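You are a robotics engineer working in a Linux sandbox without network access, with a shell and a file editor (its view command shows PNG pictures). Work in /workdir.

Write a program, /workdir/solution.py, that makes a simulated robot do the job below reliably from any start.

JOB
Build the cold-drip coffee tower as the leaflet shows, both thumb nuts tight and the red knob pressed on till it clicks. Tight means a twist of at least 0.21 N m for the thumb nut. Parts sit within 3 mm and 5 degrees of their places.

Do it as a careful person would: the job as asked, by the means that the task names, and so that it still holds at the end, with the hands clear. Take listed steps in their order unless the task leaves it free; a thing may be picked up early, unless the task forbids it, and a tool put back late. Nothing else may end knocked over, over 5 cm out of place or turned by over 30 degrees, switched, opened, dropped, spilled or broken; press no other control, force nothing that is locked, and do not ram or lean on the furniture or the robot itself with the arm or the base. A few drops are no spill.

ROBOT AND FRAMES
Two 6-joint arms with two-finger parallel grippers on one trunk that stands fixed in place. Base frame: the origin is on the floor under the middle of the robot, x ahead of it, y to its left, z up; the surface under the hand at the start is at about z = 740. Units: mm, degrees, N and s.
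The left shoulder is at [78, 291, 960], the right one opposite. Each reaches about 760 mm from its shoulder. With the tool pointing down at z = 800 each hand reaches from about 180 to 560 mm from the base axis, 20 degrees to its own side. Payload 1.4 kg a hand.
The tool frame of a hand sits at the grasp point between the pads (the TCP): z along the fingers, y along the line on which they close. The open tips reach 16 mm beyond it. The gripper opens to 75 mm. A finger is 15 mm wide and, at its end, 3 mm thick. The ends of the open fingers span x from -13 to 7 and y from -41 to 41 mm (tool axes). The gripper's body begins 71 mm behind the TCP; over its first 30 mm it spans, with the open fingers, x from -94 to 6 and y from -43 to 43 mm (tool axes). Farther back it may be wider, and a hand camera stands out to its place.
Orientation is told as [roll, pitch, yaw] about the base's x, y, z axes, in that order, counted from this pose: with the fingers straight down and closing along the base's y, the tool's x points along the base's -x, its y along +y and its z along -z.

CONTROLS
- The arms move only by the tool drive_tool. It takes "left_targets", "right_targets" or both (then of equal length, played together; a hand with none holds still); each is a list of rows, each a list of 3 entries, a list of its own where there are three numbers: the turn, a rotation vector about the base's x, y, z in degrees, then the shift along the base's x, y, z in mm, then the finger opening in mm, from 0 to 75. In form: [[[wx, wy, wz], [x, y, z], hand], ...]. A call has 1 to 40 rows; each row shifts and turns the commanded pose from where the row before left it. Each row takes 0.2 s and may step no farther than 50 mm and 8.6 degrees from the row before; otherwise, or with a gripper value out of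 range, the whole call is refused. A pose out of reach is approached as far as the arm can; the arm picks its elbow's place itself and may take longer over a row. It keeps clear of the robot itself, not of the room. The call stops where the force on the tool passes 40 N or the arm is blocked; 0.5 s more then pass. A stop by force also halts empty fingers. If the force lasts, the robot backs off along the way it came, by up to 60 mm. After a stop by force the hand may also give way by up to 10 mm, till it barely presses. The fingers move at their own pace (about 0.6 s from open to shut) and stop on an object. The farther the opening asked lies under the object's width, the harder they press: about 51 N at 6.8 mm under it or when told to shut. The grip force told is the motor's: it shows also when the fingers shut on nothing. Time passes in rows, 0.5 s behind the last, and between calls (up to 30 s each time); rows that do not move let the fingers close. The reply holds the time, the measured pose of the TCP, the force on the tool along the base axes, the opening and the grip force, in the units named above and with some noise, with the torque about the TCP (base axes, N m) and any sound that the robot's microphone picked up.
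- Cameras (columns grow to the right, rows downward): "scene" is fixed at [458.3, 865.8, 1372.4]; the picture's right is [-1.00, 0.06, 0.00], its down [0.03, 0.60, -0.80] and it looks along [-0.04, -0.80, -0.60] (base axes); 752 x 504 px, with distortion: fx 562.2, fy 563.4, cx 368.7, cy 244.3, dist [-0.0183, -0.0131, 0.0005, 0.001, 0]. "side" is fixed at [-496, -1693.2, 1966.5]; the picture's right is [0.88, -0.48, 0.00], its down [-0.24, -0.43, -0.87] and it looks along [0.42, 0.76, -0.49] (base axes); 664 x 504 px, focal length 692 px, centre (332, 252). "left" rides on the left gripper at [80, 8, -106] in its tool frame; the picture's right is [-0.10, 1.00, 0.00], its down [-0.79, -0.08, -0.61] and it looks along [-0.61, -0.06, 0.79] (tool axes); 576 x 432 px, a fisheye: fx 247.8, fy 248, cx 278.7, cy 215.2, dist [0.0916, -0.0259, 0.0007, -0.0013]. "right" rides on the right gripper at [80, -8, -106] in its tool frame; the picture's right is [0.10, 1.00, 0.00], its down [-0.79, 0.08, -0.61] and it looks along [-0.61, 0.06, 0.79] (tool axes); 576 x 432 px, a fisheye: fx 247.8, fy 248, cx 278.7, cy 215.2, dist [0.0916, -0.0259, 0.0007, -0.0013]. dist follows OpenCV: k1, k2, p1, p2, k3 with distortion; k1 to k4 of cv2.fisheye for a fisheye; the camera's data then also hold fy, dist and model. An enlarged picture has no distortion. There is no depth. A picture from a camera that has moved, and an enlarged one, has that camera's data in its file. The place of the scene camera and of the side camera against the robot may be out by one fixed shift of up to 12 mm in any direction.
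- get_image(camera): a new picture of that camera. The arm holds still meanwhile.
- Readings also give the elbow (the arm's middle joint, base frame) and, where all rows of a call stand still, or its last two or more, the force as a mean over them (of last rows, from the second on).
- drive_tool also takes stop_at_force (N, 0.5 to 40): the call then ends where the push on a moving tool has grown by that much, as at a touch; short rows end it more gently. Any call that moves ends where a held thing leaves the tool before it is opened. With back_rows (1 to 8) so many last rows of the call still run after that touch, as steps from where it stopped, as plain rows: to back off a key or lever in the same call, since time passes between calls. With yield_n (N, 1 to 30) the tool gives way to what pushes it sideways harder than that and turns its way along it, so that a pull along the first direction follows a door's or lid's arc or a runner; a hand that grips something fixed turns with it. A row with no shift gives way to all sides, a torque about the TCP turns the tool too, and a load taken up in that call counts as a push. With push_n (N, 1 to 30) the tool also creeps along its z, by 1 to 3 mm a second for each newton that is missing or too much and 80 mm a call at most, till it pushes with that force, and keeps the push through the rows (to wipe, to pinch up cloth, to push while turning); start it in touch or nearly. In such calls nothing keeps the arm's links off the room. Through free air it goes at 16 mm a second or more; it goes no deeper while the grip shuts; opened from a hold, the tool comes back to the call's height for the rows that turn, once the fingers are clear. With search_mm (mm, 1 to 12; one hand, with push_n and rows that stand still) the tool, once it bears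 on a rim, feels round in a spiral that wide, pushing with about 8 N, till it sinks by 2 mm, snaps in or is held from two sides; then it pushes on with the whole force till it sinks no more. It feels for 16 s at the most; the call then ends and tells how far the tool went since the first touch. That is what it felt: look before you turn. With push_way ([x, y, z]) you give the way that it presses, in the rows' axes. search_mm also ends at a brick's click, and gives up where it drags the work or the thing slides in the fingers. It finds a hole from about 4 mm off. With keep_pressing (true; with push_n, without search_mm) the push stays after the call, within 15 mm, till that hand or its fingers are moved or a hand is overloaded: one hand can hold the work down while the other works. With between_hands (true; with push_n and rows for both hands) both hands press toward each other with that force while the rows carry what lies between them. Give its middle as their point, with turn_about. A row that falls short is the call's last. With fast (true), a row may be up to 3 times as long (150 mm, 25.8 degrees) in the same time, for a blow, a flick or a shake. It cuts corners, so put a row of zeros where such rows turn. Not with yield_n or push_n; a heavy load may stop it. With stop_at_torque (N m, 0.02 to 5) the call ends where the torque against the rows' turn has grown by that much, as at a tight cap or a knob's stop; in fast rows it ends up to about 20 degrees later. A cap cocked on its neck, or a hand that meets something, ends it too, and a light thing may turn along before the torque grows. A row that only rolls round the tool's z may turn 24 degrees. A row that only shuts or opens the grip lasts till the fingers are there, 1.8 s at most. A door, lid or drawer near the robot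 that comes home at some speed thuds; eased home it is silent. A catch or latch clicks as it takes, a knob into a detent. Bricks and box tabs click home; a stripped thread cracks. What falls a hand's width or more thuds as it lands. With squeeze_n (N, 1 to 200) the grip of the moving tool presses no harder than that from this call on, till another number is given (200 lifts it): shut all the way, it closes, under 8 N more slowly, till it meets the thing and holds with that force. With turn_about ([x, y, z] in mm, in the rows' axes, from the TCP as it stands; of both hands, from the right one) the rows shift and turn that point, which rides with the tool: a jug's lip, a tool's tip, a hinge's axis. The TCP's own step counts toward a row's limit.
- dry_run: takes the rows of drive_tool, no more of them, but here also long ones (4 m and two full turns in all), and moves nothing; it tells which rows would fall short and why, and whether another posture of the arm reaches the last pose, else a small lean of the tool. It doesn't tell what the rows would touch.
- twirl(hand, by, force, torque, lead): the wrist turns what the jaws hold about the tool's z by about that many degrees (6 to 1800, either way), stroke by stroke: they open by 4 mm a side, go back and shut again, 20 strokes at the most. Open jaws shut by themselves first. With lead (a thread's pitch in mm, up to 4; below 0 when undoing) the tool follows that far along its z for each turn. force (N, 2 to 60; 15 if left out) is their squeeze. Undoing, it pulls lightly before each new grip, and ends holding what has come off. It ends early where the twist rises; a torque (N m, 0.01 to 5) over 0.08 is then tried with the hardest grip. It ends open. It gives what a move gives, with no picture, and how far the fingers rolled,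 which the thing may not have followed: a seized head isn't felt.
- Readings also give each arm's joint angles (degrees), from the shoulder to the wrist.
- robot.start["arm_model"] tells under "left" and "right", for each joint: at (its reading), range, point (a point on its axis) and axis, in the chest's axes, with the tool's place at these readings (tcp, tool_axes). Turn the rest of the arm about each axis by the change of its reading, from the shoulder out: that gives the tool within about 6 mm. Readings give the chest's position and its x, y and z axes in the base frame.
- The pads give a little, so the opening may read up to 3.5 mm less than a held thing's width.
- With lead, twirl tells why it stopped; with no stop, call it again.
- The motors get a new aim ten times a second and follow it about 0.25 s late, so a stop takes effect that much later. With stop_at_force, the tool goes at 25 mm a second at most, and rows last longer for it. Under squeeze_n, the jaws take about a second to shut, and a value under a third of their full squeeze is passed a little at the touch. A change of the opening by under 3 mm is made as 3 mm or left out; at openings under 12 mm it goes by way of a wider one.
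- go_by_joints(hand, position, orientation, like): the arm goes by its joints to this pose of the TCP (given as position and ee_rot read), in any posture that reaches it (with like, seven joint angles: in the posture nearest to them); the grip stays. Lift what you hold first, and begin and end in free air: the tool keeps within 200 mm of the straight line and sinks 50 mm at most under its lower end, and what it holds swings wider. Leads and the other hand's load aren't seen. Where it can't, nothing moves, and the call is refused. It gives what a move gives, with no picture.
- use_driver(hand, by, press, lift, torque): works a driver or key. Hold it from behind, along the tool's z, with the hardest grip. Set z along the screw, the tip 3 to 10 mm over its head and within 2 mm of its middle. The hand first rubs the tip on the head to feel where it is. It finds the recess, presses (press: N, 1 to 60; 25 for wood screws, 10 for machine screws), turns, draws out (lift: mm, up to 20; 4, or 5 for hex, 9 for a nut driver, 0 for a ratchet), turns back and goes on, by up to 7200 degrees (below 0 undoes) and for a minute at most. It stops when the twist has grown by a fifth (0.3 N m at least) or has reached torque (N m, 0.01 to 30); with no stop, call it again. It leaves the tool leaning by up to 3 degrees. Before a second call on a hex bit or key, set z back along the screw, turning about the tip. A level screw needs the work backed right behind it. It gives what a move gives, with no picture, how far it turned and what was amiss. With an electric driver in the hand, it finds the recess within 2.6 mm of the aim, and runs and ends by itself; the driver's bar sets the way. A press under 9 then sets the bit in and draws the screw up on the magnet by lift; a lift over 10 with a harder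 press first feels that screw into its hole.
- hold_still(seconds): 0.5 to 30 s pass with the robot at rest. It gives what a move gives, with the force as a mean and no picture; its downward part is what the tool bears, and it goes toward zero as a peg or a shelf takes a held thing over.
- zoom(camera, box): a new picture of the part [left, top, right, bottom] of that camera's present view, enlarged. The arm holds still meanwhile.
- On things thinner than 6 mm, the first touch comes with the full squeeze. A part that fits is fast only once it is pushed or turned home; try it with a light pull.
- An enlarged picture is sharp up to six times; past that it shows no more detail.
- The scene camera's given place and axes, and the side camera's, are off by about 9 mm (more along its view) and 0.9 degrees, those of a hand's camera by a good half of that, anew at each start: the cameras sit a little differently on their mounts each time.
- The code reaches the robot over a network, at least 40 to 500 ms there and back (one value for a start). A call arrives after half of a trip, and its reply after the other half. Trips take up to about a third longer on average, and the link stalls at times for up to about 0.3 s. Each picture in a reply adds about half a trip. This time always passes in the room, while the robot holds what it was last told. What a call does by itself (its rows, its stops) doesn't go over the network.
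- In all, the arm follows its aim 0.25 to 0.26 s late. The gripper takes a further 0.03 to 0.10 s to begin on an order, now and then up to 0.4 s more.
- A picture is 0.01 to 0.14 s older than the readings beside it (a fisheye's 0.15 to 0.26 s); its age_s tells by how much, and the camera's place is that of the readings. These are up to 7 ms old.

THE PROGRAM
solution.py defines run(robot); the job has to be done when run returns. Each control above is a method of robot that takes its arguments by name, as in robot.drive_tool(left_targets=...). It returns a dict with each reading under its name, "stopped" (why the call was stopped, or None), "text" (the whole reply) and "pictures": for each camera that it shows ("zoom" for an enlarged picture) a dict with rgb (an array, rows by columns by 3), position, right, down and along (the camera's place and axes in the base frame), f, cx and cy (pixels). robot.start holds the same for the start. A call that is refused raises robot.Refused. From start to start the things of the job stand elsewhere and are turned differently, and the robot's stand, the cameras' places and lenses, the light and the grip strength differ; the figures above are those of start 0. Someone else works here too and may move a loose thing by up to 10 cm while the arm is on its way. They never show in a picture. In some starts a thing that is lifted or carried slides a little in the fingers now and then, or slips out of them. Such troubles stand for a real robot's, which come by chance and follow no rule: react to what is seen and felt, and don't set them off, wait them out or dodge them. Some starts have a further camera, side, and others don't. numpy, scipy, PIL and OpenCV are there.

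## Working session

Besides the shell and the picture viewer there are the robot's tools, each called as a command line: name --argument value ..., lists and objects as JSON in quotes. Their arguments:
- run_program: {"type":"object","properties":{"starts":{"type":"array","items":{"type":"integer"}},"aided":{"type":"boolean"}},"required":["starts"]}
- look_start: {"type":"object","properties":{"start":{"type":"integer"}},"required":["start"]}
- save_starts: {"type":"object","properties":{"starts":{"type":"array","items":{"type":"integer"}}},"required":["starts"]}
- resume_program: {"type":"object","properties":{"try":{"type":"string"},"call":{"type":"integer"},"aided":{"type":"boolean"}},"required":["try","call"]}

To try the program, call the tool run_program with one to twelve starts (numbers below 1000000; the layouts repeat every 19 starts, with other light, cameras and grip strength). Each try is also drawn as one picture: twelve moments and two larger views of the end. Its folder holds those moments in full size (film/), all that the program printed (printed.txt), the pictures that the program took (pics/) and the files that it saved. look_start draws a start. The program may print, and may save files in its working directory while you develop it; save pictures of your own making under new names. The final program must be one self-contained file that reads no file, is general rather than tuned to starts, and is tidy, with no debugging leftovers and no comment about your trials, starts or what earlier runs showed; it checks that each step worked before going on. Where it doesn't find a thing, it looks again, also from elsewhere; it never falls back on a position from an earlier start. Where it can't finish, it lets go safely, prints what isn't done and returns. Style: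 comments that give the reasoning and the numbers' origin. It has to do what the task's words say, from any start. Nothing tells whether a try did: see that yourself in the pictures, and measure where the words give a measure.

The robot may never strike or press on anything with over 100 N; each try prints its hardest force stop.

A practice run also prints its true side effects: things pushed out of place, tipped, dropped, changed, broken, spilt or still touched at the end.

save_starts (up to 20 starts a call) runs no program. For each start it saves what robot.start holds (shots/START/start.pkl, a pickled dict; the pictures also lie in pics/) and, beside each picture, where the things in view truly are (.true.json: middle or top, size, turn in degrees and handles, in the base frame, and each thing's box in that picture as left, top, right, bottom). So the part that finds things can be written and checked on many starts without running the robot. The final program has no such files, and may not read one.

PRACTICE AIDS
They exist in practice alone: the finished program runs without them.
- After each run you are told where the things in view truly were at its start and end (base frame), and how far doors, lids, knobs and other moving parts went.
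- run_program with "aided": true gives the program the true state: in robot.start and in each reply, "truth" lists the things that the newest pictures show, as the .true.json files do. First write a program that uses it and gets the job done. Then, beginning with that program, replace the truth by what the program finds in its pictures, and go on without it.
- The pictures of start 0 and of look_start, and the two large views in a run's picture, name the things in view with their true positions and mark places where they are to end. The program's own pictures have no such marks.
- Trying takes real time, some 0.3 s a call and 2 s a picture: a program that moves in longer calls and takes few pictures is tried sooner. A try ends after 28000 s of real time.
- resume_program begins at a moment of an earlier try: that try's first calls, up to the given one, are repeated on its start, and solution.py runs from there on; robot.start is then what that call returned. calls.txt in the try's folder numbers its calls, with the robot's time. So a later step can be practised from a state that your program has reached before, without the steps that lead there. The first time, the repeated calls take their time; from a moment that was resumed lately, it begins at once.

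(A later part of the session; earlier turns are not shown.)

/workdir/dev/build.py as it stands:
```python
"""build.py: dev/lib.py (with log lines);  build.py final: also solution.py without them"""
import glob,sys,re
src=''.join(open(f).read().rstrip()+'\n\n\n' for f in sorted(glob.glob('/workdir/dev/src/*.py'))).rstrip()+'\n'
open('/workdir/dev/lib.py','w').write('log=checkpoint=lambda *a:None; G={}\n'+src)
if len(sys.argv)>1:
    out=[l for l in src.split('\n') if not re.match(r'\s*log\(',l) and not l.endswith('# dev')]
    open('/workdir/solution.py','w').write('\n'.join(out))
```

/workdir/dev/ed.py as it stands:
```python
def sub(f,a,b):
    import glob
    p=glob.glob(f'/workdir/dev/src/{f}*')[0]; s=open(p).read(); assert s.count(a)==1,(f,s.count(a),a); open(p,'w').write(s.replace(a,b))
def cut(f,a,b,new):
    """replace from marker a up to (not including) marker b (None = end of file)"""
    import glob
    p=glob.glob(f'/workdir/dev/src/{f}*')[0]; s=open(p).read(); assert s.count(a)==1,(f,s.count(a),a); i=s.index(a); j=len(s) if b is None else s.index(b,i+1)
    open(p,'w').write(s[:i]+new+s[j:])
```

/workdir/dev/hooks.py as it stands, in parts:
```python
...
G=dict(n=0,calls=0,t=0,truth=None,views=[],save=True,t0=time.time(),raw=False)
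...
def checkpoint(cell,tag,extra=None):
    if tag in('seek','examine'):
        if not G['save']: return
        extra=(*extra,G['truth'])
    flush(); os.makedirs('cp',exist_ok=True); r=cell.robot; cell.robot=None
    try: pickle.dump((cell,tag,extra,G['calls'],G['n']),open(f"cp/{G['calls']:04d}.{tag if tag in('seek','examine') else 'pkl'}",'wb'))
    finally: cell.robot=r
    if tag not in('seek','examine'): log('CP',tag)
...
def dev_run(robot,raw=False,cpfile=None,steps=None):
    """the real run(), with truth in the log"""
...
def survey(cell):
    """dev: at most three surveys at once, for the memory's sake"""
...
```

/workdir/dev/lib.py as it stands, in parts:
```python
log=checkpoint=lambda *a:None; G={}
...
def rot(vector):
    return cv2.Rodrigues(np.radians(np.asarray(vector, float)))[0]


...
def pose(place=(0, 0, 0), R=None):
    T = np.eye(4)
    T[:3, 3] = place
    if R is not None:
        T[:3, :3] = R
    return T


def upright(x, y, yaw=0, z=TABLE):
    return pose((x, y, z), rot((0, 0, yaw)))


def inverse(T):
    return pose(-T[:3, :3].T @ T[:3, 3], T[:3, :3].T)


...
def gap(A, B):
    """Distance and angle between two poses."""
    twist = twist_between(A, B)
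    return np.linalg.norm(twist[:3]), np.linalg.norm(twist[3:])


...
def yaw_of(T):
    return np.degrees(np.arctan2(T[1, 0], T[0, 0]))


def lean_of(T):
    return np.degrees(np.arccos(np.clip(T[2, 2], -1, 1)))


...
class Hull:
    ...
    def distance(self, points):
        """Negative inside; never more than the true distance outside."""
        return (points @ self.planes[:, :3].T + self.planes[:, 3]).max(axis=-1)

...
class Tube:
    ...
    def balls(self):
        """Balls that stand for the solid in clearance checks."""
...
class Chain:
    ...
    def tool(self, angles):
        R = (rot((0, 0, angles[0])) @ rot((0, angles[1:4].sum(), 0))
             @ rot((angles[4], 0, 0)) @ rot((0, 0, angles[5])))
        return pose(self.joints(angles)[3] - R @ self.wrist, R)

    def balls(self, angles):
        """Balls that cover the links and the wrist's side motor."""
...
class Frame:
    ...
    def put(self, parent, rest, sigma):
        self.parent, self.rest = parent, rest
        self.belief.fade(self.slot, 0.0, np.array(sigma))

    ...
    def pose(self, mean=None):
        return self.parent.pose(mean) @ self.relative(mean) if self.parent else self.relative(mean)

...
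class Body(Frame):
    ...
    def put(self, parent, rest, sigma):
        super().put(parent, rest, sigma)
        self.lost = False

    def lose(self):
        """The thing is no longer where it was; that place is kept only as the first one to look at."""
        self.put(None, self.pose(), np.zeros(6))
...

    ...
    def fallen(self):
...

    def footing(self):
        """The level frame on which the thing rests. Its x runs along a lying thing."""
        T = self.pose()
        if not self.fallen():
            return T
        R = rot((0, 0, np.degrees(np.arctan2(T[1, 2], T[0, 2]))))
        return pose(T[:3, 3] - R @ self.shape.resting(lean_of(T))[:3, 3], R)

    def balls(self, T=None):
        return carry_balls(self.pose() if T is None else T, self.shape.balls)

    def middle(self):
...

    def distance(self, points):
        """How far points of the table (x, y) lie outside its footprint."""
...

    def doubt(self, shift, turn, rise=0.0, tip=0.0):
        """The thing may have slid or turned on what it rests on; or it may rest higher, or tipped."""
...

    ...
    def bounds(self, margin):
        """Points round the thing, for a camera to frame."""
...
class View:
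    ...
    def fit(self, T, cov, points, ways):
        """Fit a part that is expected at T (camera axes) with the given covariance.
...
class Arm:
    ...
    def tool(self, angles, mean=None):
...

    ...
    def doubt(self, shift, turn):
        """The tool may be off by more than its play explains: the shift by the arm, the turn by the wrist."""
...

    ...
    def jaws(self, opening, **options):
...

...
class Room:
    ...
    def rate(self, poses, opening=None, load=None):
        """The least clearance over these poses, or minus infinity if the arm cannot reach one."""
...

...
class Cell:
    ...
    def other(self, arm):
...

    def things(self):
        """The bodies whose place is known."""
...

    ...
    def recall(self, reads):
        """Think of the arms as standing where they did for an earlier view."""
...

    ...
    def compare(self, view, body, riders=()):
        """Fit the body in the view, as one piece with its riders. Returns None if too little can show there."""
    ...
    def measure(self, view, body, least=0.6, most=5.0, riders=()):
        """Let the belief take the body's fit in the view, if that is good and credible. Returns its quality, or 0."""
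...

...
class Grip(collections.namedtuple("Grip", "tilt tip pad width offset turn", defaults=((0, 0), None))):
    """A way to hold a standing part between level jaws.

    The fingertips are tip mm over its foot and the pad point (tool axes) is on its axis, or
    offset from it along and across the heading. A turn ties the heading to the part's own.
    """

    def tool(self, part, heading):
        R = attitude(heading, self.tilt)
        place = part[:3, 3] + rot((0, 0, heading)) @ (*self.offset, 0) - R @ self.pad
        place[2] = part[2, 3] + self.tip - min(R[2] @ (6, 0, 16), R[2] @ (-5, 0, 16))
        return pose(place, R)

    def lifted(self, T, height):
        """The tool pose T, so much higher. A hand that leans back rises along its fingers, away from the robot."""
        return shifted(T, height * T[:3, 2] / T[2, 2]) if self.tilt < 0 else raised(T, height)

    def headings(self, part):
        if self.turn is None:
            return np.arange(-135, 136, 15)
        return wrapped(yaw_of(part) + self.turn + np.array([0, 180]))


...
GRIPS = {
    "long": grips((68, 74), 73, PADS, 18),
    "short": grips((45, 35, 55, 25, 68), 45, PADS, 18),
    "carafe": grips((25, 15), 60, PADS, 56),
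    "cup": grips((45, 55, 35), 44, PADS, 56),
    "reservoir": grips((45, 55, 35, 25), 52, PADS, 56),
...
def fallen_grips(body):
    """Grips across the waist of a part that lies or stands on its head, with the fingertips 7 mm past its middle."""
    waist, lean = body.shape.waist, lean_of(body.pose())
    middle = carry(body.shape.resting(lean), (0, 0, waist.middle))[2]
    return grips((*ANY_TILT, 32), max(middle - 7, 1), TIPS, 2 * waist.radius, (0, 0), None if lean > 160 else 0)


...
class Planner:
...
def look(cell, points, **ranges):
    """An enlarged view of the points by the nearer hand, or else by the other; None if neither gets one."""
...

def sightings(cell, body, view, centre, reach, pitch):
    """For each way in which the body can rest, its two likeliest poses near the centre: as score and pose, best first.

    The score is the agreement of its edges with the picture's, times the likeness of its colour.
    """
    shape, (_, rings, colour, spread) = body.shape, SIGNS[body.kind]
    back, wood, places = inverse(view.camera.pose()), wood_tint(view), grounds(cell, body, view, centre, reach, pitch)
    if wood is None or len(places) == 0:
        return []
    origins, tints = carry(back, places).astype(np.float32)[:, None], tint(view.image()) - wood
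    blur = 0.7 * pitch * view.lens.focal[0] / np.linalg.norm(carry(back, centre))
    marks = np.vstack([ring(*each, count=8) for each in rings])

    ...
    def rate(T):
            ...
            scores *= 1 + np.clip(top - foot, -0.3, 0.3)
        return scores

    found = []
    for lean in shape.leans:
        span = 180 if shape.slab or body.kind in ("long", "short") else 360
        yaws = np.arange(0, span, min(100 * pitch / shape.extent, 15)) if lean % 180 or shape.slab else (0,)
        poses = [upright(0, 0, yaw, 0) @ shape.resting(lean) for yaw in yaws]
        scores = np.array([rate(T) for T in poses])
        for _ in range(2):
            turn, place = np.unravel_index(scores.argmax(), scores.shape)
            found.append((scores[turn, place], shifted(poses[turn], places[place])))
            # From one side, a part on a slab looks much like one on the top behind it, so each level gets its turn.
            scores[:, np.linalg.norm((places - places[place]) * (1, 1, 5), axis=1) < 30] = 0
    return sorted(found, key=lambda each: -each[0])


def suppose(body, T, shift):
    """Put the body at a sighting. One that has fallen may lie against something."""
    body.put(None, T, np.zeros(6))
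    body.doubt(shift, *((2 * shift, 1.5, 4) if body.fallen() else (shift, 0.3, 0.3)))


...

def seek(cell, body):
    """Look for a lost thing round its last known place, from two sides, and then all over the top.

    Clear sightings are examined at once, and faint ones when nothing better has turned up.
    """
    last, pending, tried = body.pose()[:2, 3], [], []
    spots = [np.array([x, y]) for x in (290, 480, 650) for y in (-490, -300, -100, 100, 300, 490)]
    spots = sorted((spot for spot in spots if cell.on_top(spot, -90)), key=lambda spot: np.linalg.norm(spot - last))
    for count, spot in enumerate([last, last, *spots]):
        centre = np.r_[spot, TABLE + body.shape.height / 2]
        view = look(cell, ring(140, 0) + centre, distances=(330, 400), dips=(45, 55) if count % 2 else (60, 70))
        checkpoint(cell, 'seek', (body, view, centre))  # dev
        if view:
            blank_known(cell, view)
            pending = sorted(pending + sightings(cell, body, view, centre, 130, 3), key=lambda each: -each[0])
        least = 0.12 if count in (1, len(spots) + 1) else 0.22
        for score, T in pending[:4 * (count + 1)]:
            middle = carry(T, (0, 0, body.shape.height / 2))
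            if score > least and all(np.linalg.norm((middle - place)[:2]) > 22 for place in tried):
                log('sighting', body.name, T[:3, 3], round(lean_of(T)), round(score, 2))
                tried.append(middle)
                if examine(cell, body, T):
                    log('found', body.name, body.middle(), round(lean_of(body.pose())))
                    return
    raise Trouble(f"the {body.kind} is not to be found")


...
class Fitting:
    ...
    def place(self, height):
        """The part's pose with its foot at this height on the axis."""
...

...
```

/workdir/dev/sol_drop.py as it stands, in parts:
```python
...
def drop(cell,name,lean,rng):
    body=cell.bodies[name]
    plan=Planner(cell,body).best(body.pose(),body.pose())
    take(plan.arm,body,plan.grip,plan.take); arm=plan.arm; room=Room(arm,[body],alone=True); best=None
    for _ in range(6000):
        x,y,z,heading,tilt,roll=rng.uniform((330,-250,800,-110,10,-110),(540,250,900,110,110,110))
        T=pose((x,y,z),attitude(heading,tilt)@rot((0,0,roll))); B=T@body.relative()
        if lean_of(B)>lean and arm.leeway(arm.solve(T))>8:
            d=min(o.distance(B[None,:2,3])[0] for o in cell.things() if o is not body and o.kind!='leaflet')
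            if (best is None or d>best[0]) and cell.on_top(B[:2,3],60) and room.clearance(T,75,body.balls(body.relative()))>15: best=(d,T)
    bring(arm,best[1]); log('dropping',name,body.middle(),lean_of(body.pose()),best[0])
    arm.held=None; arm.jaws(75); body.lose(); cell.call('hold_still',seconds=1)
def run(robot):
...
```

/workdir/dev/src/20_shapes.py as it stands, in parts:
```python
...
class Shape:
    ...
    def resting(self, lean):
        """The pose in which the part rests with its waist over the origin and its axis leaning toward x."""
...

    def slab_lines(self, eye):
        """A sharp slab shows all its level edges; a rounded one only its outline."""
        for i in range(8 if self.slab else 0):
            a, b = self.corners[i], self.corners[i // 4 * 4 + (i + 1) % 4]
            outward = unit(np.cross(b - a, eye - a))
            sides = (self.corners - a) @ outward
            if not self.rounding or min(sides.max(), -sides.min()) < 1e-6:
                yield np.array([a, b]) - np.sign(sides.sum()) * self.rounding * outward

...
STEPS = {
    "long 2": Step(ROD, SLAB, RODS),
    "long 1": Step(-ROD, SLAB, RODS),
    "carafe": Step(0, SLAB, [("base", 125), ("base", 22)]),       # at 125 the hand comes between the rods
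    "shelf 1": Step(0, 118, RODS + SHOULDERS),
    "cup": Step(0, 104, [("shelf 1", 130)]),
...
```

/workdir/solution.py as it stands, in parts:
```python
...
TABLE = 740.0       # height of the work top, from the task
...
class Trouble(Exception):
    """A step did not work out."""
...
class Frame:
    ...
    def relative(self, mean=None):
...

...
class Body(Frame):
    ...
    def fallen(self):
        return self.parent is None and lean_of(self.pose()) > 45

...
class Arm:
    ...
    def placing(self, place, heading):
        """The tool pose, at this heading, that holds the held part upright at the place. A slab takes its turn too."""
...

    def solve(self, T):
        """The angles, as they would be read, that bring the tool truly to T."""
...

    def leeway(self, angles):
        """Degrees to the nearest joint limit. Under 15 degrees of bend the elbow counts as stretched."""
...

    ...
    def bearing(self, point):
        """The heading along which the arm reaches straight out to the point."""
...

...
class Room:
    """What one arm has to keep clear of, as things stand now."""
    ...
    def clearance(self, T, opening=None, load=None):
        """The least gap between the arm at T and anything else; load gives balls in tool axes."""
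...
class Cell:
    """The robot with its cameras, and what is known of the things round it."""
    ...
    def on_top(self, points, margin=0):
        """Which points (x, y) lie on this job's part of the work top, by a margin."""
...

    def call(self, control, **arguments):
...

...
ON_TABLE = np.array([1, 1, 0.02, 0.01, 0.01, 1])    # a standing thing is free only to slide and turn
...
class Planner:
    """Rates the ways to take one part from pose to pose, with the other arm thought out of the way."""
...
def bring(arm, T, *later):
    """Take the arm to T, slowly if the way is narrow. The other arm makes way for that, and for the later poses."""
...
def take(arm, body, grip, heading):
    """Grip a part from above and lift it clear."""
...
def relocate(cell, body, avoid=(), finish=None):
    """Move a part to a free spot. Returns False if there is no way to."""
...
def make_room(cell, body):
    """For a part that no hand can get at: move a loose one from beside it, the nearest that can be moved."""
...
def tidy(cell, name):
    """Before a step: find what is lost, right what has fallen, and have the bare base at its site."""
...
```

View /workdir/pics/m1.png

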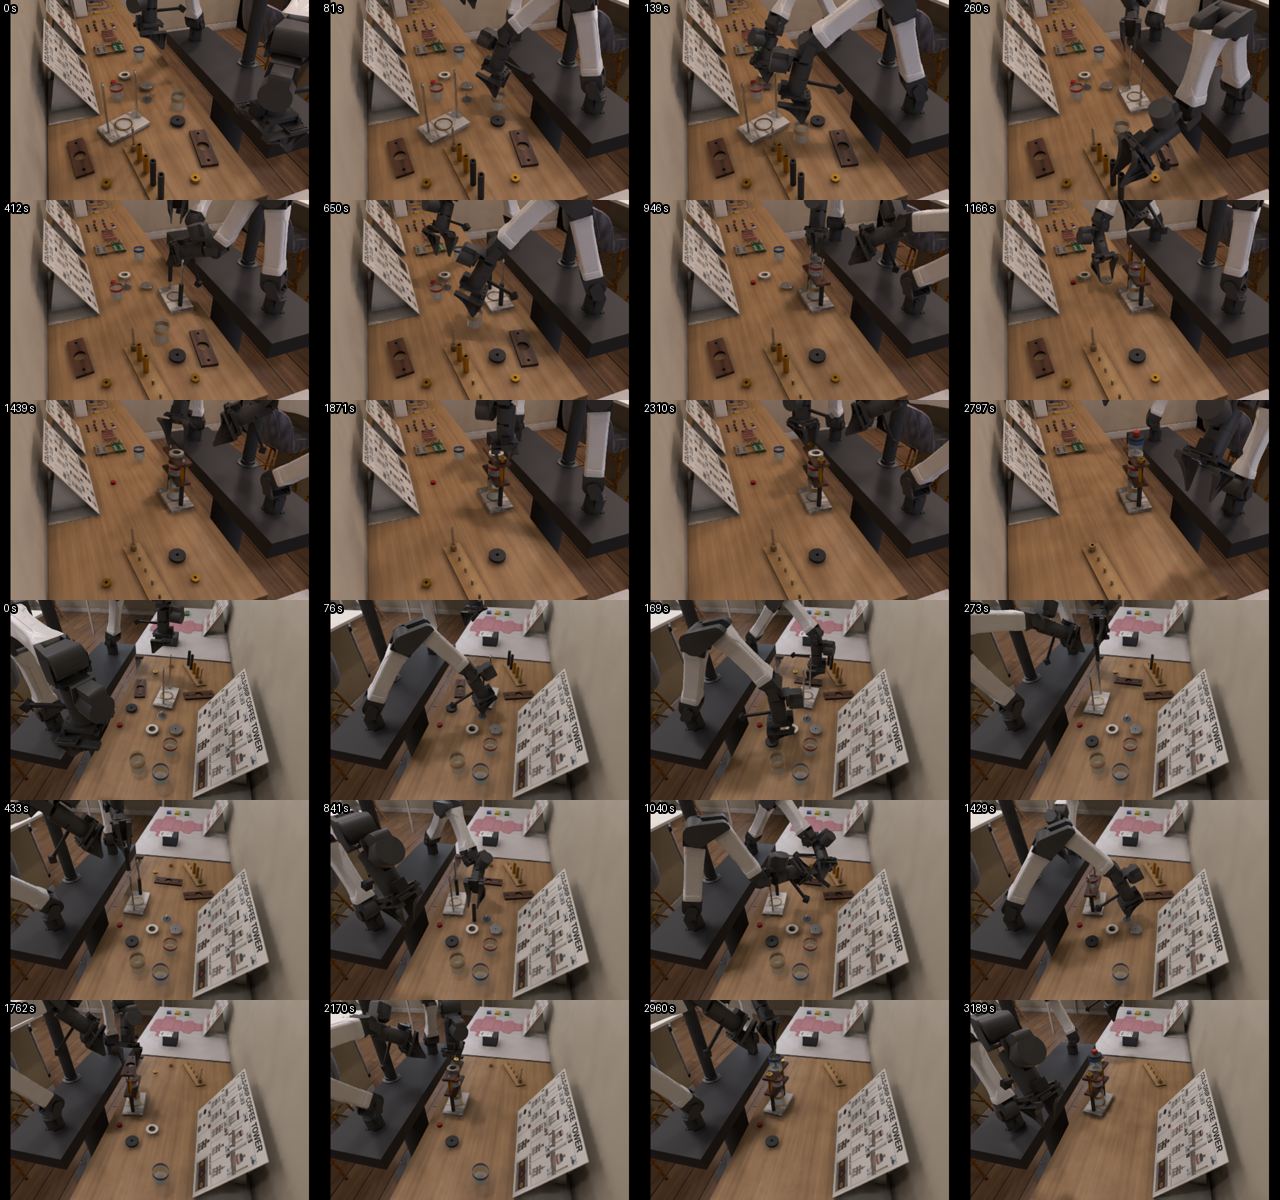

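```bash
cd /workdir; cp -r dev/src dev/src_v1; sed -n 60,190p dev/src/10_geometry.py; grep -n "def placing" -A12 dev/src/50_arm.py; grep -n "def vantage" -A12 dev/src/50_arm.py; grep -n "def holds" -A6 dev/src/50_arm.py; grep -n "ON_TABLE =" dev/src/*; grep -n "fallen()\|footing()\|\.leans\|resting(" dev/src/*; cat dev/c0.py
```

```text
    return pose(T[:3, 3] + shift, T[:3, :3])


def raised(T, height):
    return shifted(T, (0, 0, height))


def gap(A, B):
    """Distance and angle between two poses."""
    twist = twist_between(A, B)
    return np.linalg.norm(twist[:3]), np.linalg.norm(twist[3:])


def between(A, B, step, turn):
    """Evenly spaced poses after A up to B, at most step mm and turn degrees apart."""
    count = int(max(1, *np.ceil(np.divide(gap(A, B), (step, turn)))))
    return [nudged(A, twist_between(A, B) * (i + 1) / count) for i in range(count)]


def unit(vector):
    return np.asarray(vector, float) / np.linalg.norm(vector)


def yaw_of(T):
    return np.degrees(np.arctan2(T[1, 0], T[0, 0]))


def lean_of(T):
    return np.degrees(np.arccos(np.clip(T[2, 2], -1, 1)))


def wrapped(angle, period=360):
    return (angle + period / 2) % period - period / 2


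DOWN = np.diag([-1.0, 1.0, -1.0])       # the tool's axes at roll = pitch = yaw = 0


def attitude(heading, tilt):
    """Tool axes with level jaws, the fingers tilted from straight down toward the heading."""
    return rot((0, 0, heading)) @ rot((0, -tilt, 0)) @ DOWN


def rectangle(x0, x1, y0, y1, *heights):
    return [(x, y, z) for z in heights for x, y in ((x0, y0), (x1, y0), (x1, y1), (x0, y1))]


def ring(radius, z, x=0.0, count=12):
    angle = np.arange(count) * 2 * np.pi / count
    return np.c_[x + radius * np.cos(angle), radius * np.sin(angle), np.full(count, float(z))]


def slab_distance(size, T, points):
    """How far points (x, y) lie outside a level rectangle at the pose T."""
    local = np.abs((points - T[:2, 3]) @ T[:2, :2])
    return np.linalg.norm(np.maximum(local - np.divide(size[:2], 2), 0), axis=-1)


class Hull:
    """A convex solid, kept as its bounding planes."""

    def __init__(self, corners):
        self.hull = ConvexHull(corners)
        self.planes = np.unique(self.hull.equations.round(5), axis=0)

    def skin(self, step):
        """Its corners, and points about step mm apart on the edges of its triangles."""
        corners = self.hull.points
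        points = list(corners[self.hull.vertices])
        for i, j in {tuple(sorted(pair)) for face in self.hull.simplices for pair in itertools.combinations(face, 2)}:
            for point in np.linspace(corners[i], corners[j], int(np.linalg.norm(corners[i] - corners[j]) / step) + 2):
                if cdist([point], points).min() > 0.7 * step:
                    points.append(point)
        return np.array(points)

    def distance(self, points):
        """Negative inside; never more than the true distance outside."""
        return (points @ self.planes[:, :3].T + self.planes[:, 3]).max(axis=-1)

    def hides(self, points, eye, swell):
        """Which sight lines from the points to the eye pass through the swollen solid."""
        start = points @ self.planes[:, :3].T + self.planes[:, 3] - swell
        slope = (eye - points) @ self.planes[:, :3].T
        slope[np.abs(slope) < 1e-9] = 1e-9
        enter = np.where(slope < 0, -start / slope, 0).max(axis=1)
        leave = np.where(slope > 0, -start / slope, 1).min(axis=1)
        return np.maximum(enter, 0) < np.minimum(leave, 1)


class Tube:
    """An upright hollow cylinder on the x axis of its part."""

    def __init__(self, bore, radius, z0, z1, x=0.0):
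        self.bore, self.radius, self.z0, self.z1, self.x = bore, radius, z0, z1, x
        self.middle = (z0 + z1) / 2

    def hides(self, points, eye, swell):
        way = eye - points
        way[np.abs(way) < 1e-9] = 1e-9
        ends = (np.array([[self.z0 - swell], [self.z1 + swell]]) - points[:, 2]) / way[:, 2]
        first, last = np.maximum(ends.min(axis=0), 0), np.minimum(ends.max(axis=0), 1)
        start, way = points[:, :2] - (self.x, 0), way[:, :2]
        nearest = np.clip(-(start * way).sum(axis=1) / (way * way).sum(axis=1), first, last)
        reach = [np.linalg.norm(start + t[:, None] * way, axis=1) for t in (nearest, first, last)]
        return ((first < last) & (reach[0] < self.radius + swell)
                & (np.maximum(reach[1], reach[2]) > self.bore - swell))

    def outline(self, eye):
        """The two lines along which the wall turns away from the eye."""
        across = eye[:2] - (self.x, 0)
        distance = np.linalg.norm(across)
        if self.z1 - self.z0 < 5 or distance < self.radius + 1:
            return []
        angles = np.arctan2(across[1], across[0]) + np.arccos(self.radius / distance) * np.array([1, -1])
        feet = np.c_[self.x + self.radius * np.cos(angles), self.radius * np.sin(angles)]
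        return [((*foot, self.z0 + 1), (*foot, self.z1 - 1)) for foot in feet]

    def balls(self):
        """Balls that stand for the solid in clearance checks."""
        if self.radius < 10:
            heights = np.linspace(self.z0 + 2, self.z1 - 2, int((self.z1 - self.z0) / 6) + 2)
            return np.array([(self.x, 0, z, self.radius) for z in heights])
        heights = np.linspace(self.z0, self.z1, int((self.z1 - self.z0) / 10) + 2)
        points = [ring(self.radius, z, self.x, int(self.radius * 0.8)) for z in heights]
        points += [ring(r, self.z1, self.x, int(r * 0.7) + 1) for r in np.arange(self.radius - 9, self.bore, -9)]
        return np.pad(np.vstack(points), ((0, 0), (0, 1)))

67:    def placing(self, place, heading):
68-        """The tool pose, at this heading, that holds the held part upright at the place. A slab takes its turn too."""
69-        hand = inverse(self.held.relative())
70-        turn = heading - np.degrees(np.arctan2(-hand[0, 1], hand[1, 1]))
71-        if self.held.shape.slab:
72-            turn += wrapped(yaw_of(place) - turn, 180)
73-        return pose(place[:3, 3], rot((0, 0, turn))) @ hand
74-
75-    def solve(self, T):
76-        """The angles, as they would be read, that bring the tool truly to T."""
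77-        mean = self.cell.belief.mean
78-        true = self.chain.angles(inverse(self.footing(mean)) @ T)[0]
79-        return true - self.error(true - self.error(true, mean), mean)
144:    def vantage(self, target, heading, dip, distance):
145-        """The tool pose from which the hand's camera looks at the target along this heading and dip.
146-
147-        The sight line runs 18 degrees off the tool's z, clear of the fingertips at 33.
148-        """
149-        R = attitude(heading, 72 - dip)
150-        eye = target - distance * rot((0, 0, heading)) @ rot((0, dip, 0))[:, 0]
151-        return pose(eye - R @ self.camera.relative()[:3, 3], R)
152-
153-    def bearing(self, point):
154-        """The heading along which the arm reaches straight out to the point."""
155-        return np.degrees(np.arctan2(*(point[:2] - self.chain.foot[:2])[::-1]))
156-
63:    def holds(self):
64-        """Whether the jaws stand at the width of the gripped part; the pads give by up to 3.5 mm."""
65-        return -5 < self.width - self.grip.width < 2.5
66-
67-    def placing(self, place, heading):
68-        """The tool pose, at this heading, that holds the held part upright at the place. A slab takes its turn too."""
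69-        hand = inverse(self.held.relative())
dev/src/65_survey.py:9:ON_TABLE = np.array([1, 1, 0.02, 0.01, 0.01, 1])    # a standing thing is free only to slide and turn
dev/src/20_shapes.py:15:        self.leans = (0,) if slab else leans        # how it can come to rest, free or against something
dev/src/20_shapes.py:29:    def resting(self, lean):
dev/src/30_chain.py:152:        if not self.fallen():
dev/src/30_chain.py:155:        return pose(T[:3, 3] - R @ self.shape.resting(lean_of(T))[:3, 3], R)
dev/src/30_chain.py:168:        return slab_distance((length, 0), self.footing(), points) - self.shape.radius
dev/src/70_plan.py:77:    middle = carry(body.shape.resting(lean), (0, 0, waist.middle))[2]
dev/src/70_plan.py:122:    top = 2 * (body.middle() - body.footing()[:3, 3])[2] if body.fallen() else body.shape.height
dev/src/72_looking.py:131:    for lean in shape.leans:
dev/src/72_looking.py:134:        poses = [upright(0, 0, yaw, 0) @ shape.resting(lean) for yaw in yaws]
dev/src/72_looking.py:147:    body.doubt(shift, *((2 * shift, 1.5, 4) if body.fallen() else (shift, 0.3, 0.3)))
dev/src/75_hands.py:54:    T, lift = grip.tool(body.footing(), heading), lift_of(body, grip)
dev/src/75_hands.py:131:    options, footing = [], body.footing()
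dev/src/75_hands.py:159:             and other is not body and other not in cell.tower() and not other.fallen()]
dev/src/80_tower.py:454:            if body.fallen() and (body.kind != "valve" or name == "valve"):
import sys,glob; sys.path.insert(0,'/workdir/dev')
from hooks import *
G['save']=False
def cp(run,n=None):
    fs=sorted(glob.glob(glob.glob(f'/workdir/runs/*{run}')[-1]+'/cp/*.pkl'))
    f=fs[-1] if n is None else [x for x in fs if int(x[-8:-4])<=n][-1]
    return resume(None,f)
def detail(room,T,opening=None):
    arm=room.arm; out={}
    for b in arm.cell.things():
        r=Room(arm,[x for x in arm.cell.things() if x is not b],alone=True); r.hulls=[]; c=r.clearance(T,opening)
        if c<30: out[b.name]=round(float(c),1)
    r=Room(arm,arm.cell.things()); r.hulls=[]; out['other']=round(float(r.clearance(T,opening)),1)
    for i,h in enumerate(arm.cell.fixtures):
        r=Room(arm,arm.cell.things(),alone=True); r.hulls=[h]; c=r.clearance(T,opening)
        if c<30: out[f'fix{i}']=round(float(c),1)
    return out
def upgrade(cell):
    if not hasattr(cell,'chance'): cell.chance=np.random.default_rng(0)
    for b in cell.bodies.values():
        if not hasattr(b,'lost'):
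            b.lost=b.rest is None
            if b.lost: b.rest=upright(450,0)
    return cell
```

```bash
cd /workdir; grep -h "examine\|found\|SLIP" runs/043_*/log.txt runs/04[0-2]_*/log.txt | grep -v "None, None" | grep "found\|SLIP" | cut -c1-220 | head -50; ls runs/043_*/cp/*.examine | wc -l
```

```text
[92 t165 r330] SLIP lid [372.41 300.04 859.05] 27.2 truth [([373.0, 271.0, 748.0], -147.0, 0)] base [([527.0, 103.0, 852.0], 21.0, 0)]
[99 t186 r347] found lid [380.78 271.59 748.52] 0 truth [([373.0, 271.0, 748.0], -147.0, 0)] base [([527.0, 103.0, 852.0], 21.0, 0)]
[780 t1606 r2050] SLIP nut 2 [418.34 -19.52 750.56] 20.9 truth [([296.0, 68.0, 959.0], 98.0, 0)] base [([290.0, 7.0, 852.0], 84.0, 0)]
[787 t1628 r2067] found nut 2 [419.06 -18.48 746.99] 0 truth [([296.0, 68.0, 959.0], 98.0, 0)] base [([290.0, 7.0, 852.0], 84.0, 0)]
[1029 t2193 r2870] SLIP valve [527.75 230.67 790.15] 0.0 truth [([522.0, 228.0, 799.0], -76.0, 1)] base [([289.0, 6.0, 852.0], 84.0, 0)]
[1053 t2257 r2921] found valve [533.08 231.37 798.55] 0 truth [([521.0, 228.0, 799.0], -76.0, 0)] base [([289.0, 6.0, 852.0], 84.0, 0)]
[786 t1370 r1919] found nut 2 [587.11 453.91 746.98] 0 truth [([584.0, 444.0, 747.0], 150.0, 0)] base [([297.0, -1.0, 852.0], -96.0, 0)]
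[271 t450 r572] found shelf 1 [489.56 279.77 746.06] 0 truth [([486.0, 278.0, 746.0], -84.0, 0), ([373.0, 197.0, 746.0], -89.0, 0)] base [([297.0, 3.0, 852.0], 85.0, 0)]
[1022 t1849 r2680] found lid [300.64 248.9  748.51] 0 truth [([298.0, 248.0, 748.0], 8.0, 0)] base [([294.0, 3.0, 852.0], 85.0, 0)]
[256 t444 r573] found shelf 1 [300.07 242.96 745.96] 0 truth [([481.0, 293.0, 746.0], 89.0, 0), ([291.0, 246.0, 746.0], 116.0, 0)] base [([294.0, 10.0, 852.0], 86.0, 0)]
[395 t654 r789] found mesh [ 304.86 -266.38  753.81] 0 truth [([300.0, -264.0, 754.0], 66.0, 0)] base [([286.0, 1.0, 852.0], -88.0, 0)]
[337 t649 r723] found shelf 1 [329.74 225.95 745.97] 0 truth [([447.0, 229.0, 746.0], -90.0, 0), ([338.0, 224.0, 746.0], 121.0, 0)] base [([308.0, 5.0, 852.0], -96.0, 0)]
[539 t1049 r1174] SLIP short 1 [346.25 -38.39 960.5 ] 0.0 truth [([313.0, 67.0, 905.0], -128.0, 0), ([387.0, -18.0, 777.0], -117.0, 0)] base [([308.0, 5.0, 852.0], -95.0, 0)]
[552 t1083 r1203] found short 1 [378.72 -14.5  774.97] 0 truth [([313.0, 67.0, 905.0], -128.0, 0), ([387.0, -18.0, 775.0], -117.0, 0)] base [([308.0, 5.0, 852.0], -95.0, 0)]
[725 t1434 r1650] SLIP nut 1 [300.85 330.64 772.73] 0.0 truth [([315.0, 326.0, 747.0], -170.0, 0)] base [([308.0, 5.0, 852.0], -95.0, 0)]
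[732 t1460 r1672] found nut 1 [305.96 328.52 747.03] 0 truth [([315.0, 326.0, 747.0], -170.0, 0)] base [([308.0, 5.0, 852.0], -95.0, 0)]
[434 t714 r833] SLIP short 2 [297.24  61.87 989.95] 9.8 truth [([206.0, 162.0, 755.0], -169.0, 82), ([589.0, 47.0, 785.0], -72.0, 0)] base [([289.0, -1.0, 852.0], -90.0, 0)]
[480 t828 r945] found short 2 [590.25  48.73 784.96] 0 truth [([61.0, 211.0, 54.0], -124.0, 90), ([589.0, 47.0, 785.0], -72.0, 0)] base [([289.0, -1.0, 852.0], -90.0, 0)]
[529 t960 r1057] TROUBLE short 2 the short is not to be found truth [([61.0, 211.0, 54.0], -124.0, 90), ([589.0, 47.0, 785.0], -72.0, 0)] base [([289.0, -1.0, 852.0], -90.0, 0)]
[570 t1067 r1160] TROUBLE short 2 the short is not to be found truth [([61.0, 211.0, 54.0], -124.0, 90), ([589.0, 47.0, 785.0], -72.0, 0)] base [([289.0, -1.0, 852.0], -90.0, 0)]
[629 t1210 r1302] TROUBLE short 2 the short is not to be found truth [([61.0, 211.0, 54.0], -124.0, 90), ([589.0, 47.0, 785.0], -72.0, 0)] base [([289.0, -1.0, 852.0], -90.0, 0)]
[679 t1346 r1440] TROUBLE short 2 the short is not to be found truth [([61.0, 211.0, 54.0], -124.0, 90), ([589.0, 47.0, 785.0], -72.0, 0)] base [([289.0, -1.0, 852.0], -90.0, 0)]
[258 t421 r512] found long 1 [325.41 -45.85 808.06] 0 truth [([329.0, -43.0, 808.0], -166.0, 0), ([297.0, 65.0, 808.0], 163.0, 0)] base [([298.0, 4.0, 852.0], -89.0, 0)]
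33
```

```bash
cd /workdir/dev; cat > /tmp/e1.py <<'E'
import sys; sys.path.insert(0,'/workdir/dev')
from ed import *
sub('20','''        self.leans = (0,) if slab else leans        # how it can come to rest, free or against something
''','''        self.leans = (0,) if slab else leans        # the angles at which it can come to rest on level ground
        # With one side on another thing it rests at a slant: these leans and spins sample all such ways.
        self.slants = ([(8, 0), (18, 0), (12, 90), (25, 90)] if slab else
                       [(lean, 0) for lean in range(15, min(max(leans) + 30, 180), 15) if lean not in leans])
''')
cut('20','    def resting(self, lean):','    def slab_lines','''    def resting(self, lean, spin=0):
        """The pose in which the part rests with its waist over the origin and its axis leaning toward x."""
        if lean == 0:
            return np.eye(4)
        R = rot((0, lean, 0)) @ rot((0, 0, spin))
        if self.slab:
            return pose((0, 0, -min(self.corners @ R[2])), R)
        lowest = min(R[2] @ (wall.radius, 0, z) for wall in self.walls for z in (wall.z0, wall.z1))
        return pose((-R[0, 2] * self.waist.middle, 0, -lowest), R)

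''')
cut('30','    def footing(self):','    def balls(self, T=None)','''    def posture(self):
        """Of the leans at which the thing can rest on level ground, the one nearest to its own."""
        lean = lean_of(self.pose())
        return min(self.shape.leans[1:], key=lambda each: abs(each - lean)) if self.fallen() else 0

    def footing(self):
        """The ground on which the thing would have this posture; it slopes if the thing leans on another.

        Its x runs along a lying thing.
        """
        T = self.pose()
        if not self.fallen():
            return T
        R = rot((0, 0, np.degrees(np.arctan2(T[1, 2], T[0, 2])))) @ rot((0, lean_of(T) - self.posture(), 0))
        return pose(T[:3, 3] - R @ self.shape.resting(self.posture())[:3, 3], R)

''')
sub('70','''        place = part[:3, 3] + rot((0, 0, heading)) @ (*self.offset, 0) - R @ self.pad
        place[2] = part[2, 3] + self.tip - min(R[2] @ (6, 0, 16), R[2] @ (-5, 0, 16))
        return pose(place, R)
''','''        place = rot((0, 0, heading)) @ (*self.offset, 0) - R @ self.pad
        place[2] = self.tip - min(R[2] @ (6, 0, 16), R[2] @ (-5, 0, 16))
        return part @ upright(0, 0, -yaw_of(part), 0) @ pose(place, R)
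''')
sub('70','"""A way to hold a standing part between level jaws.','"""A way to hold a standing part between level jaws. The hand leans along with a part that leans.')
sub('70','''    waist, lean = body.shape.waist, lean_of(body.pose())
''','''    waist, lean = body.shape.waist, body.posture()
''')
sub('70','None if lean > 160 else 0','None if lean == 180 else 0')
sub('72','''def sightings(cell, body, view, centre, reach, pitch):
    """For each way in which the body can rest, its two likeliest poses near the centre: as score and pose, best first.

    The score is the agreement of its edges with the picture's, times the likeness of its colour.
''','''def sightings(cell, body, view, centre, reach, pitch, slanted=False):
    """For each way in which the body can rest, its two likeliest poses near the centre: as score and pose, best first.

    The score is the agreement of its edges with the picture's, times the likeness of its colour.
''')
cut('72','''    for lean in shape.leans:
''','''        scores = np.array([rate(T)''','''    for lean, spin in shape.slants if slanted else [(lean, 0) for lean in shape.leans]:
        span = 180 if (shape.slab or body.kind in ("long", "short")) and not slanted else 360
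        yaws = np.arange(0, span, min(100 * pitch / shape.extent, 15)) if lean % 180 or shape.slab else (0,)
        poses = [upright(0, 0, yaw, 0) @ shape.resting(lean, spin) for yaw in yaws]
''')
cut('72','def suppose(body','def seek(cell','''def slanting(body):
    return min(abs(lean - lean_of(body.pose())) for lean in body.shape.leans) > 0.5


def suppose(body, T, shift):
    """Put the body at a sighting, with doubts that reach half way to the next lean that was tried."""
    body.put(None, T, np.zeros(6))
    body.doubt(shift, *((2 * shift, 3, 6) if slanting(body) else
                        (2 * shift, 1.5, 4) if body.fallen() else (shift, 0.3, 0.3)))


def examine(cell, body, T):
    """Look at a sighting from close by and from two sides, and put the body there if it fits both views."""
    suppose(body, T, 3)
    centre, points, views, poses, eye = body.middle(), body.bounds(25), [], [], None
    others = [other for other in cell.things() if other is not body and other.kind != "leaflet"]
    propped = body.name in STEPS and any(other.distance(centre[:2]) < body.shape.extent for other in others)
    for _ in range(2):
        view = look(cell, points, first=eye, distances=(230, 280, 340), dips=(32, 45))
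        if view:
            eye = view.camera.pose()[:3, 3]
            found = sightings(cell, body, view, centre, 30, 1.5)
            found += sightings(cell, body, view, centre, 30, 2.5, slanted=True)[:5] if propped else []
            poses += [T for score, T in found if score > 0.12]
            views.append(view)
    checkpoint(cell, 'examine', (body, views, centre))  # dev
    poses = [T for T in poses if all(gap(other.pose(), T)[0] > 16 for other in others if other.kind == body.kind)]

    def rating(T):
        """Of two poses that both fit, the one that explains more edges is the true one. A slant is freer to fit."""
        suppose(body, T, 2.5)
        fits = [cell.compare(view, body) for view in views]
        log('examine', body.name, T[:3, 3], round(lean_of(T)), [fit and (round(fit.quality, 2), fit.count, round(fit.share, 1), round(fit.surprise, 1)) for fit in fits])
        if all(fit and fit.share > 0.4 and fit.surprise < 4 for fit in fits):
            return sum(fit.count * (fit.quality - 0.6 - 0.06 * slanting(body)) for fit in fits)
        return 0

    reads = {arm: arm.read for arm in cell.arms}
    best, T = max(((rating(T), T) for T in poses), key=lambda each: each[0], default=(0, T))
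    suppose(body, T, 2.5)
    seen = best > 0 and all(cell.measure(view, body, least=0.55) for view in views)
    cell.recall(reads)
    if not seen:
        body.lose()
    return seen


''')
E
python3 /tmp/e1.py && python3 build.py && python3 - <<'E'
import sys; sys.path.insert(0,'/workdir/dev')
from c0 import *
# check the tilt-following grip for a leaning part
for ax in ((20,0,0),(0,20,0),(14,14,0)):
  for yaw in (0,70,-140):
    P=pose((400,0,745),rot(ax)@rot((0,0,yaw)))
    g=GRIPS['collar'][0]; T=g.tool(P,30); H=inverse(P)@T
    print(ax,yaw,H[2].round(2),np.degrees(np.arctan2(-T[0,1],T[1,1])).round(1))
E
```

```text
(20, 0, 0) 0 [-0.5   0.   -0.87 25.36] 31.6
(20, 0, 0) 70 [-0.5  -0.   -0.87 25.36] 32.8
(20, 0, 0) -140 [-0.5   0.   -0.87 25.36] 33.4
(0, 20, 0) 0 [-0.5  -0.   -0.87 25.36] 28.5
(0, 20, 0) 70 [-0.5   0.   -0.87 25.36] 27.4
(0, 20, 0) -140 [-0.5   0.   -0.87 25.36] 26.8
(14, 14, 0) 0 [-0.5   0.   -0.87 25.36] 27.3
(14, 14, 0) 70 [-0.5   0.   -0.87 25.36] 30.5
(14, 14, 0) -140 [-0.5   0.   -0.87 25.36] 28.8
```

```bash
cd /workdir/dev; python3 - <<'E'
import sys; sys.path.insert(0,'/workdir/dev')
from ed import *
sub('30','return self.parent is None and lean_of(self.pose()) > 45','return self.parent is None and not self.shape.slab and lean_of(self.pose()) > 45')
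E
python3 build.py
cat > sol_drop2.py <<'E'
"""practice only: let parts fall near the edges of other things, and recover them"""
import sys,os; sys.path.insert(0,'/workdir/dev')
from hooks import *
import hooks
COUNT=5
def drop(cell,name,rng):
    body=cell.bodies[name]
    plan=Planner(cell,body).best(body.pose(),body.pose())
    if plan is None: raise Trouble('no plan')
    take(plan.arm,body,plan.grip,plan.take); arm=plan.arm; room=Room(arm,[body],alone=True)
    others=[o for o in cell.things() if o is not body and o.shape.slab and o.parent is None]
    for _ in range(20000):
        x,y,z,heading,tx,ty=rng.uniform((310,-300,790,-60,-12,-12),(560,350,930,60,12,12))
        d=min(o.distance(np.array([x,y])) for o in others)
        if not 0<d<max(body.shape.radius*.8,20) and not (body.shape.slab and 0<d<50): continue
        T=arm.placing(upright(x,y,yaw_of(body.pose()),z),arm.bearing(np.array([x,y]))+heading); T=pose(T[:3,3],rot((tx,ty,0))@T[:3,:3])
        if arm.leeway(arm.solve(T))>8 and cell.on_top(np.array([x,y]),50) and room.clearance(T,75,body.balls(body.relative()))>15: break
    else: raise Trouble('no drop place')
    bring(arm,T); log('dropping',name,body.middle(),lean_of(body.pose()),d)
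    arm.held=None; arm.jaws(min(75,arm.grip.width+12)); body.lose(); cell.call('hold_still',seconds=2)
_ex=lib.examine
def examine(cell,body,T):
    G['ex']=G.get('ex',0)+1
    if G['ex']>7: raise Trouble('test limit')
    return _ex(cell,body,T)
lib.examine=examine
_seek=lib.seek
def seek(cell,body):
    G['ex']=0; return _seek(cell,body)
lib.seek=seek
def run(robot):
    start=int(os.getcwd().split('start')[-1]); rng=np.random.default_rng(start)
    def job(robot):
        cell=Cell(robot); survey(cell); G['verbose']=1
        cell.site=cell.bodies['base'].pose()
        for name in rng.permutation([n for n in STEPS if n!='valve'])[:COUNT]:
            name=str(name)
            try: drop(cell,name,rng)
            except Trouble as e:
                lib.log('TROUBLE',name,'drop',e)
                if not cell.bodies[name].lost and not any(a.held for a in cell.arms): continue
            for i in range(2):
                checkpoint(cell,name)
                try:
                    tidy(cell,name); b=cell.bodies[name]
                    if lean_of(b.pose())>4 or b.pose()[2,3]>TABLE+5:
                        if not relocate(cell,b): make_room(cell,b); raise Trouble('room made')
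                    lib.log('DONE',name,cell.bodies[name].middle()); break
                except Trouble as e: lib.log('TROUBLE',name,e)
            else:
                lib.log('TROUBLE',name,'GIVEN UP')
                if any(a.held for a in cell.arms): return
                for b in cell.bodies.values():
                    if b.lost: b.put(None,upright(900,900),ON_TABLE)
                    elif b.fallen(): b.fallen=bool; return
    lib.run=job
    dev_run(robot,raw=False)
E
cp sol_drop2.py ../solution.py
```

```text
(no output)
```

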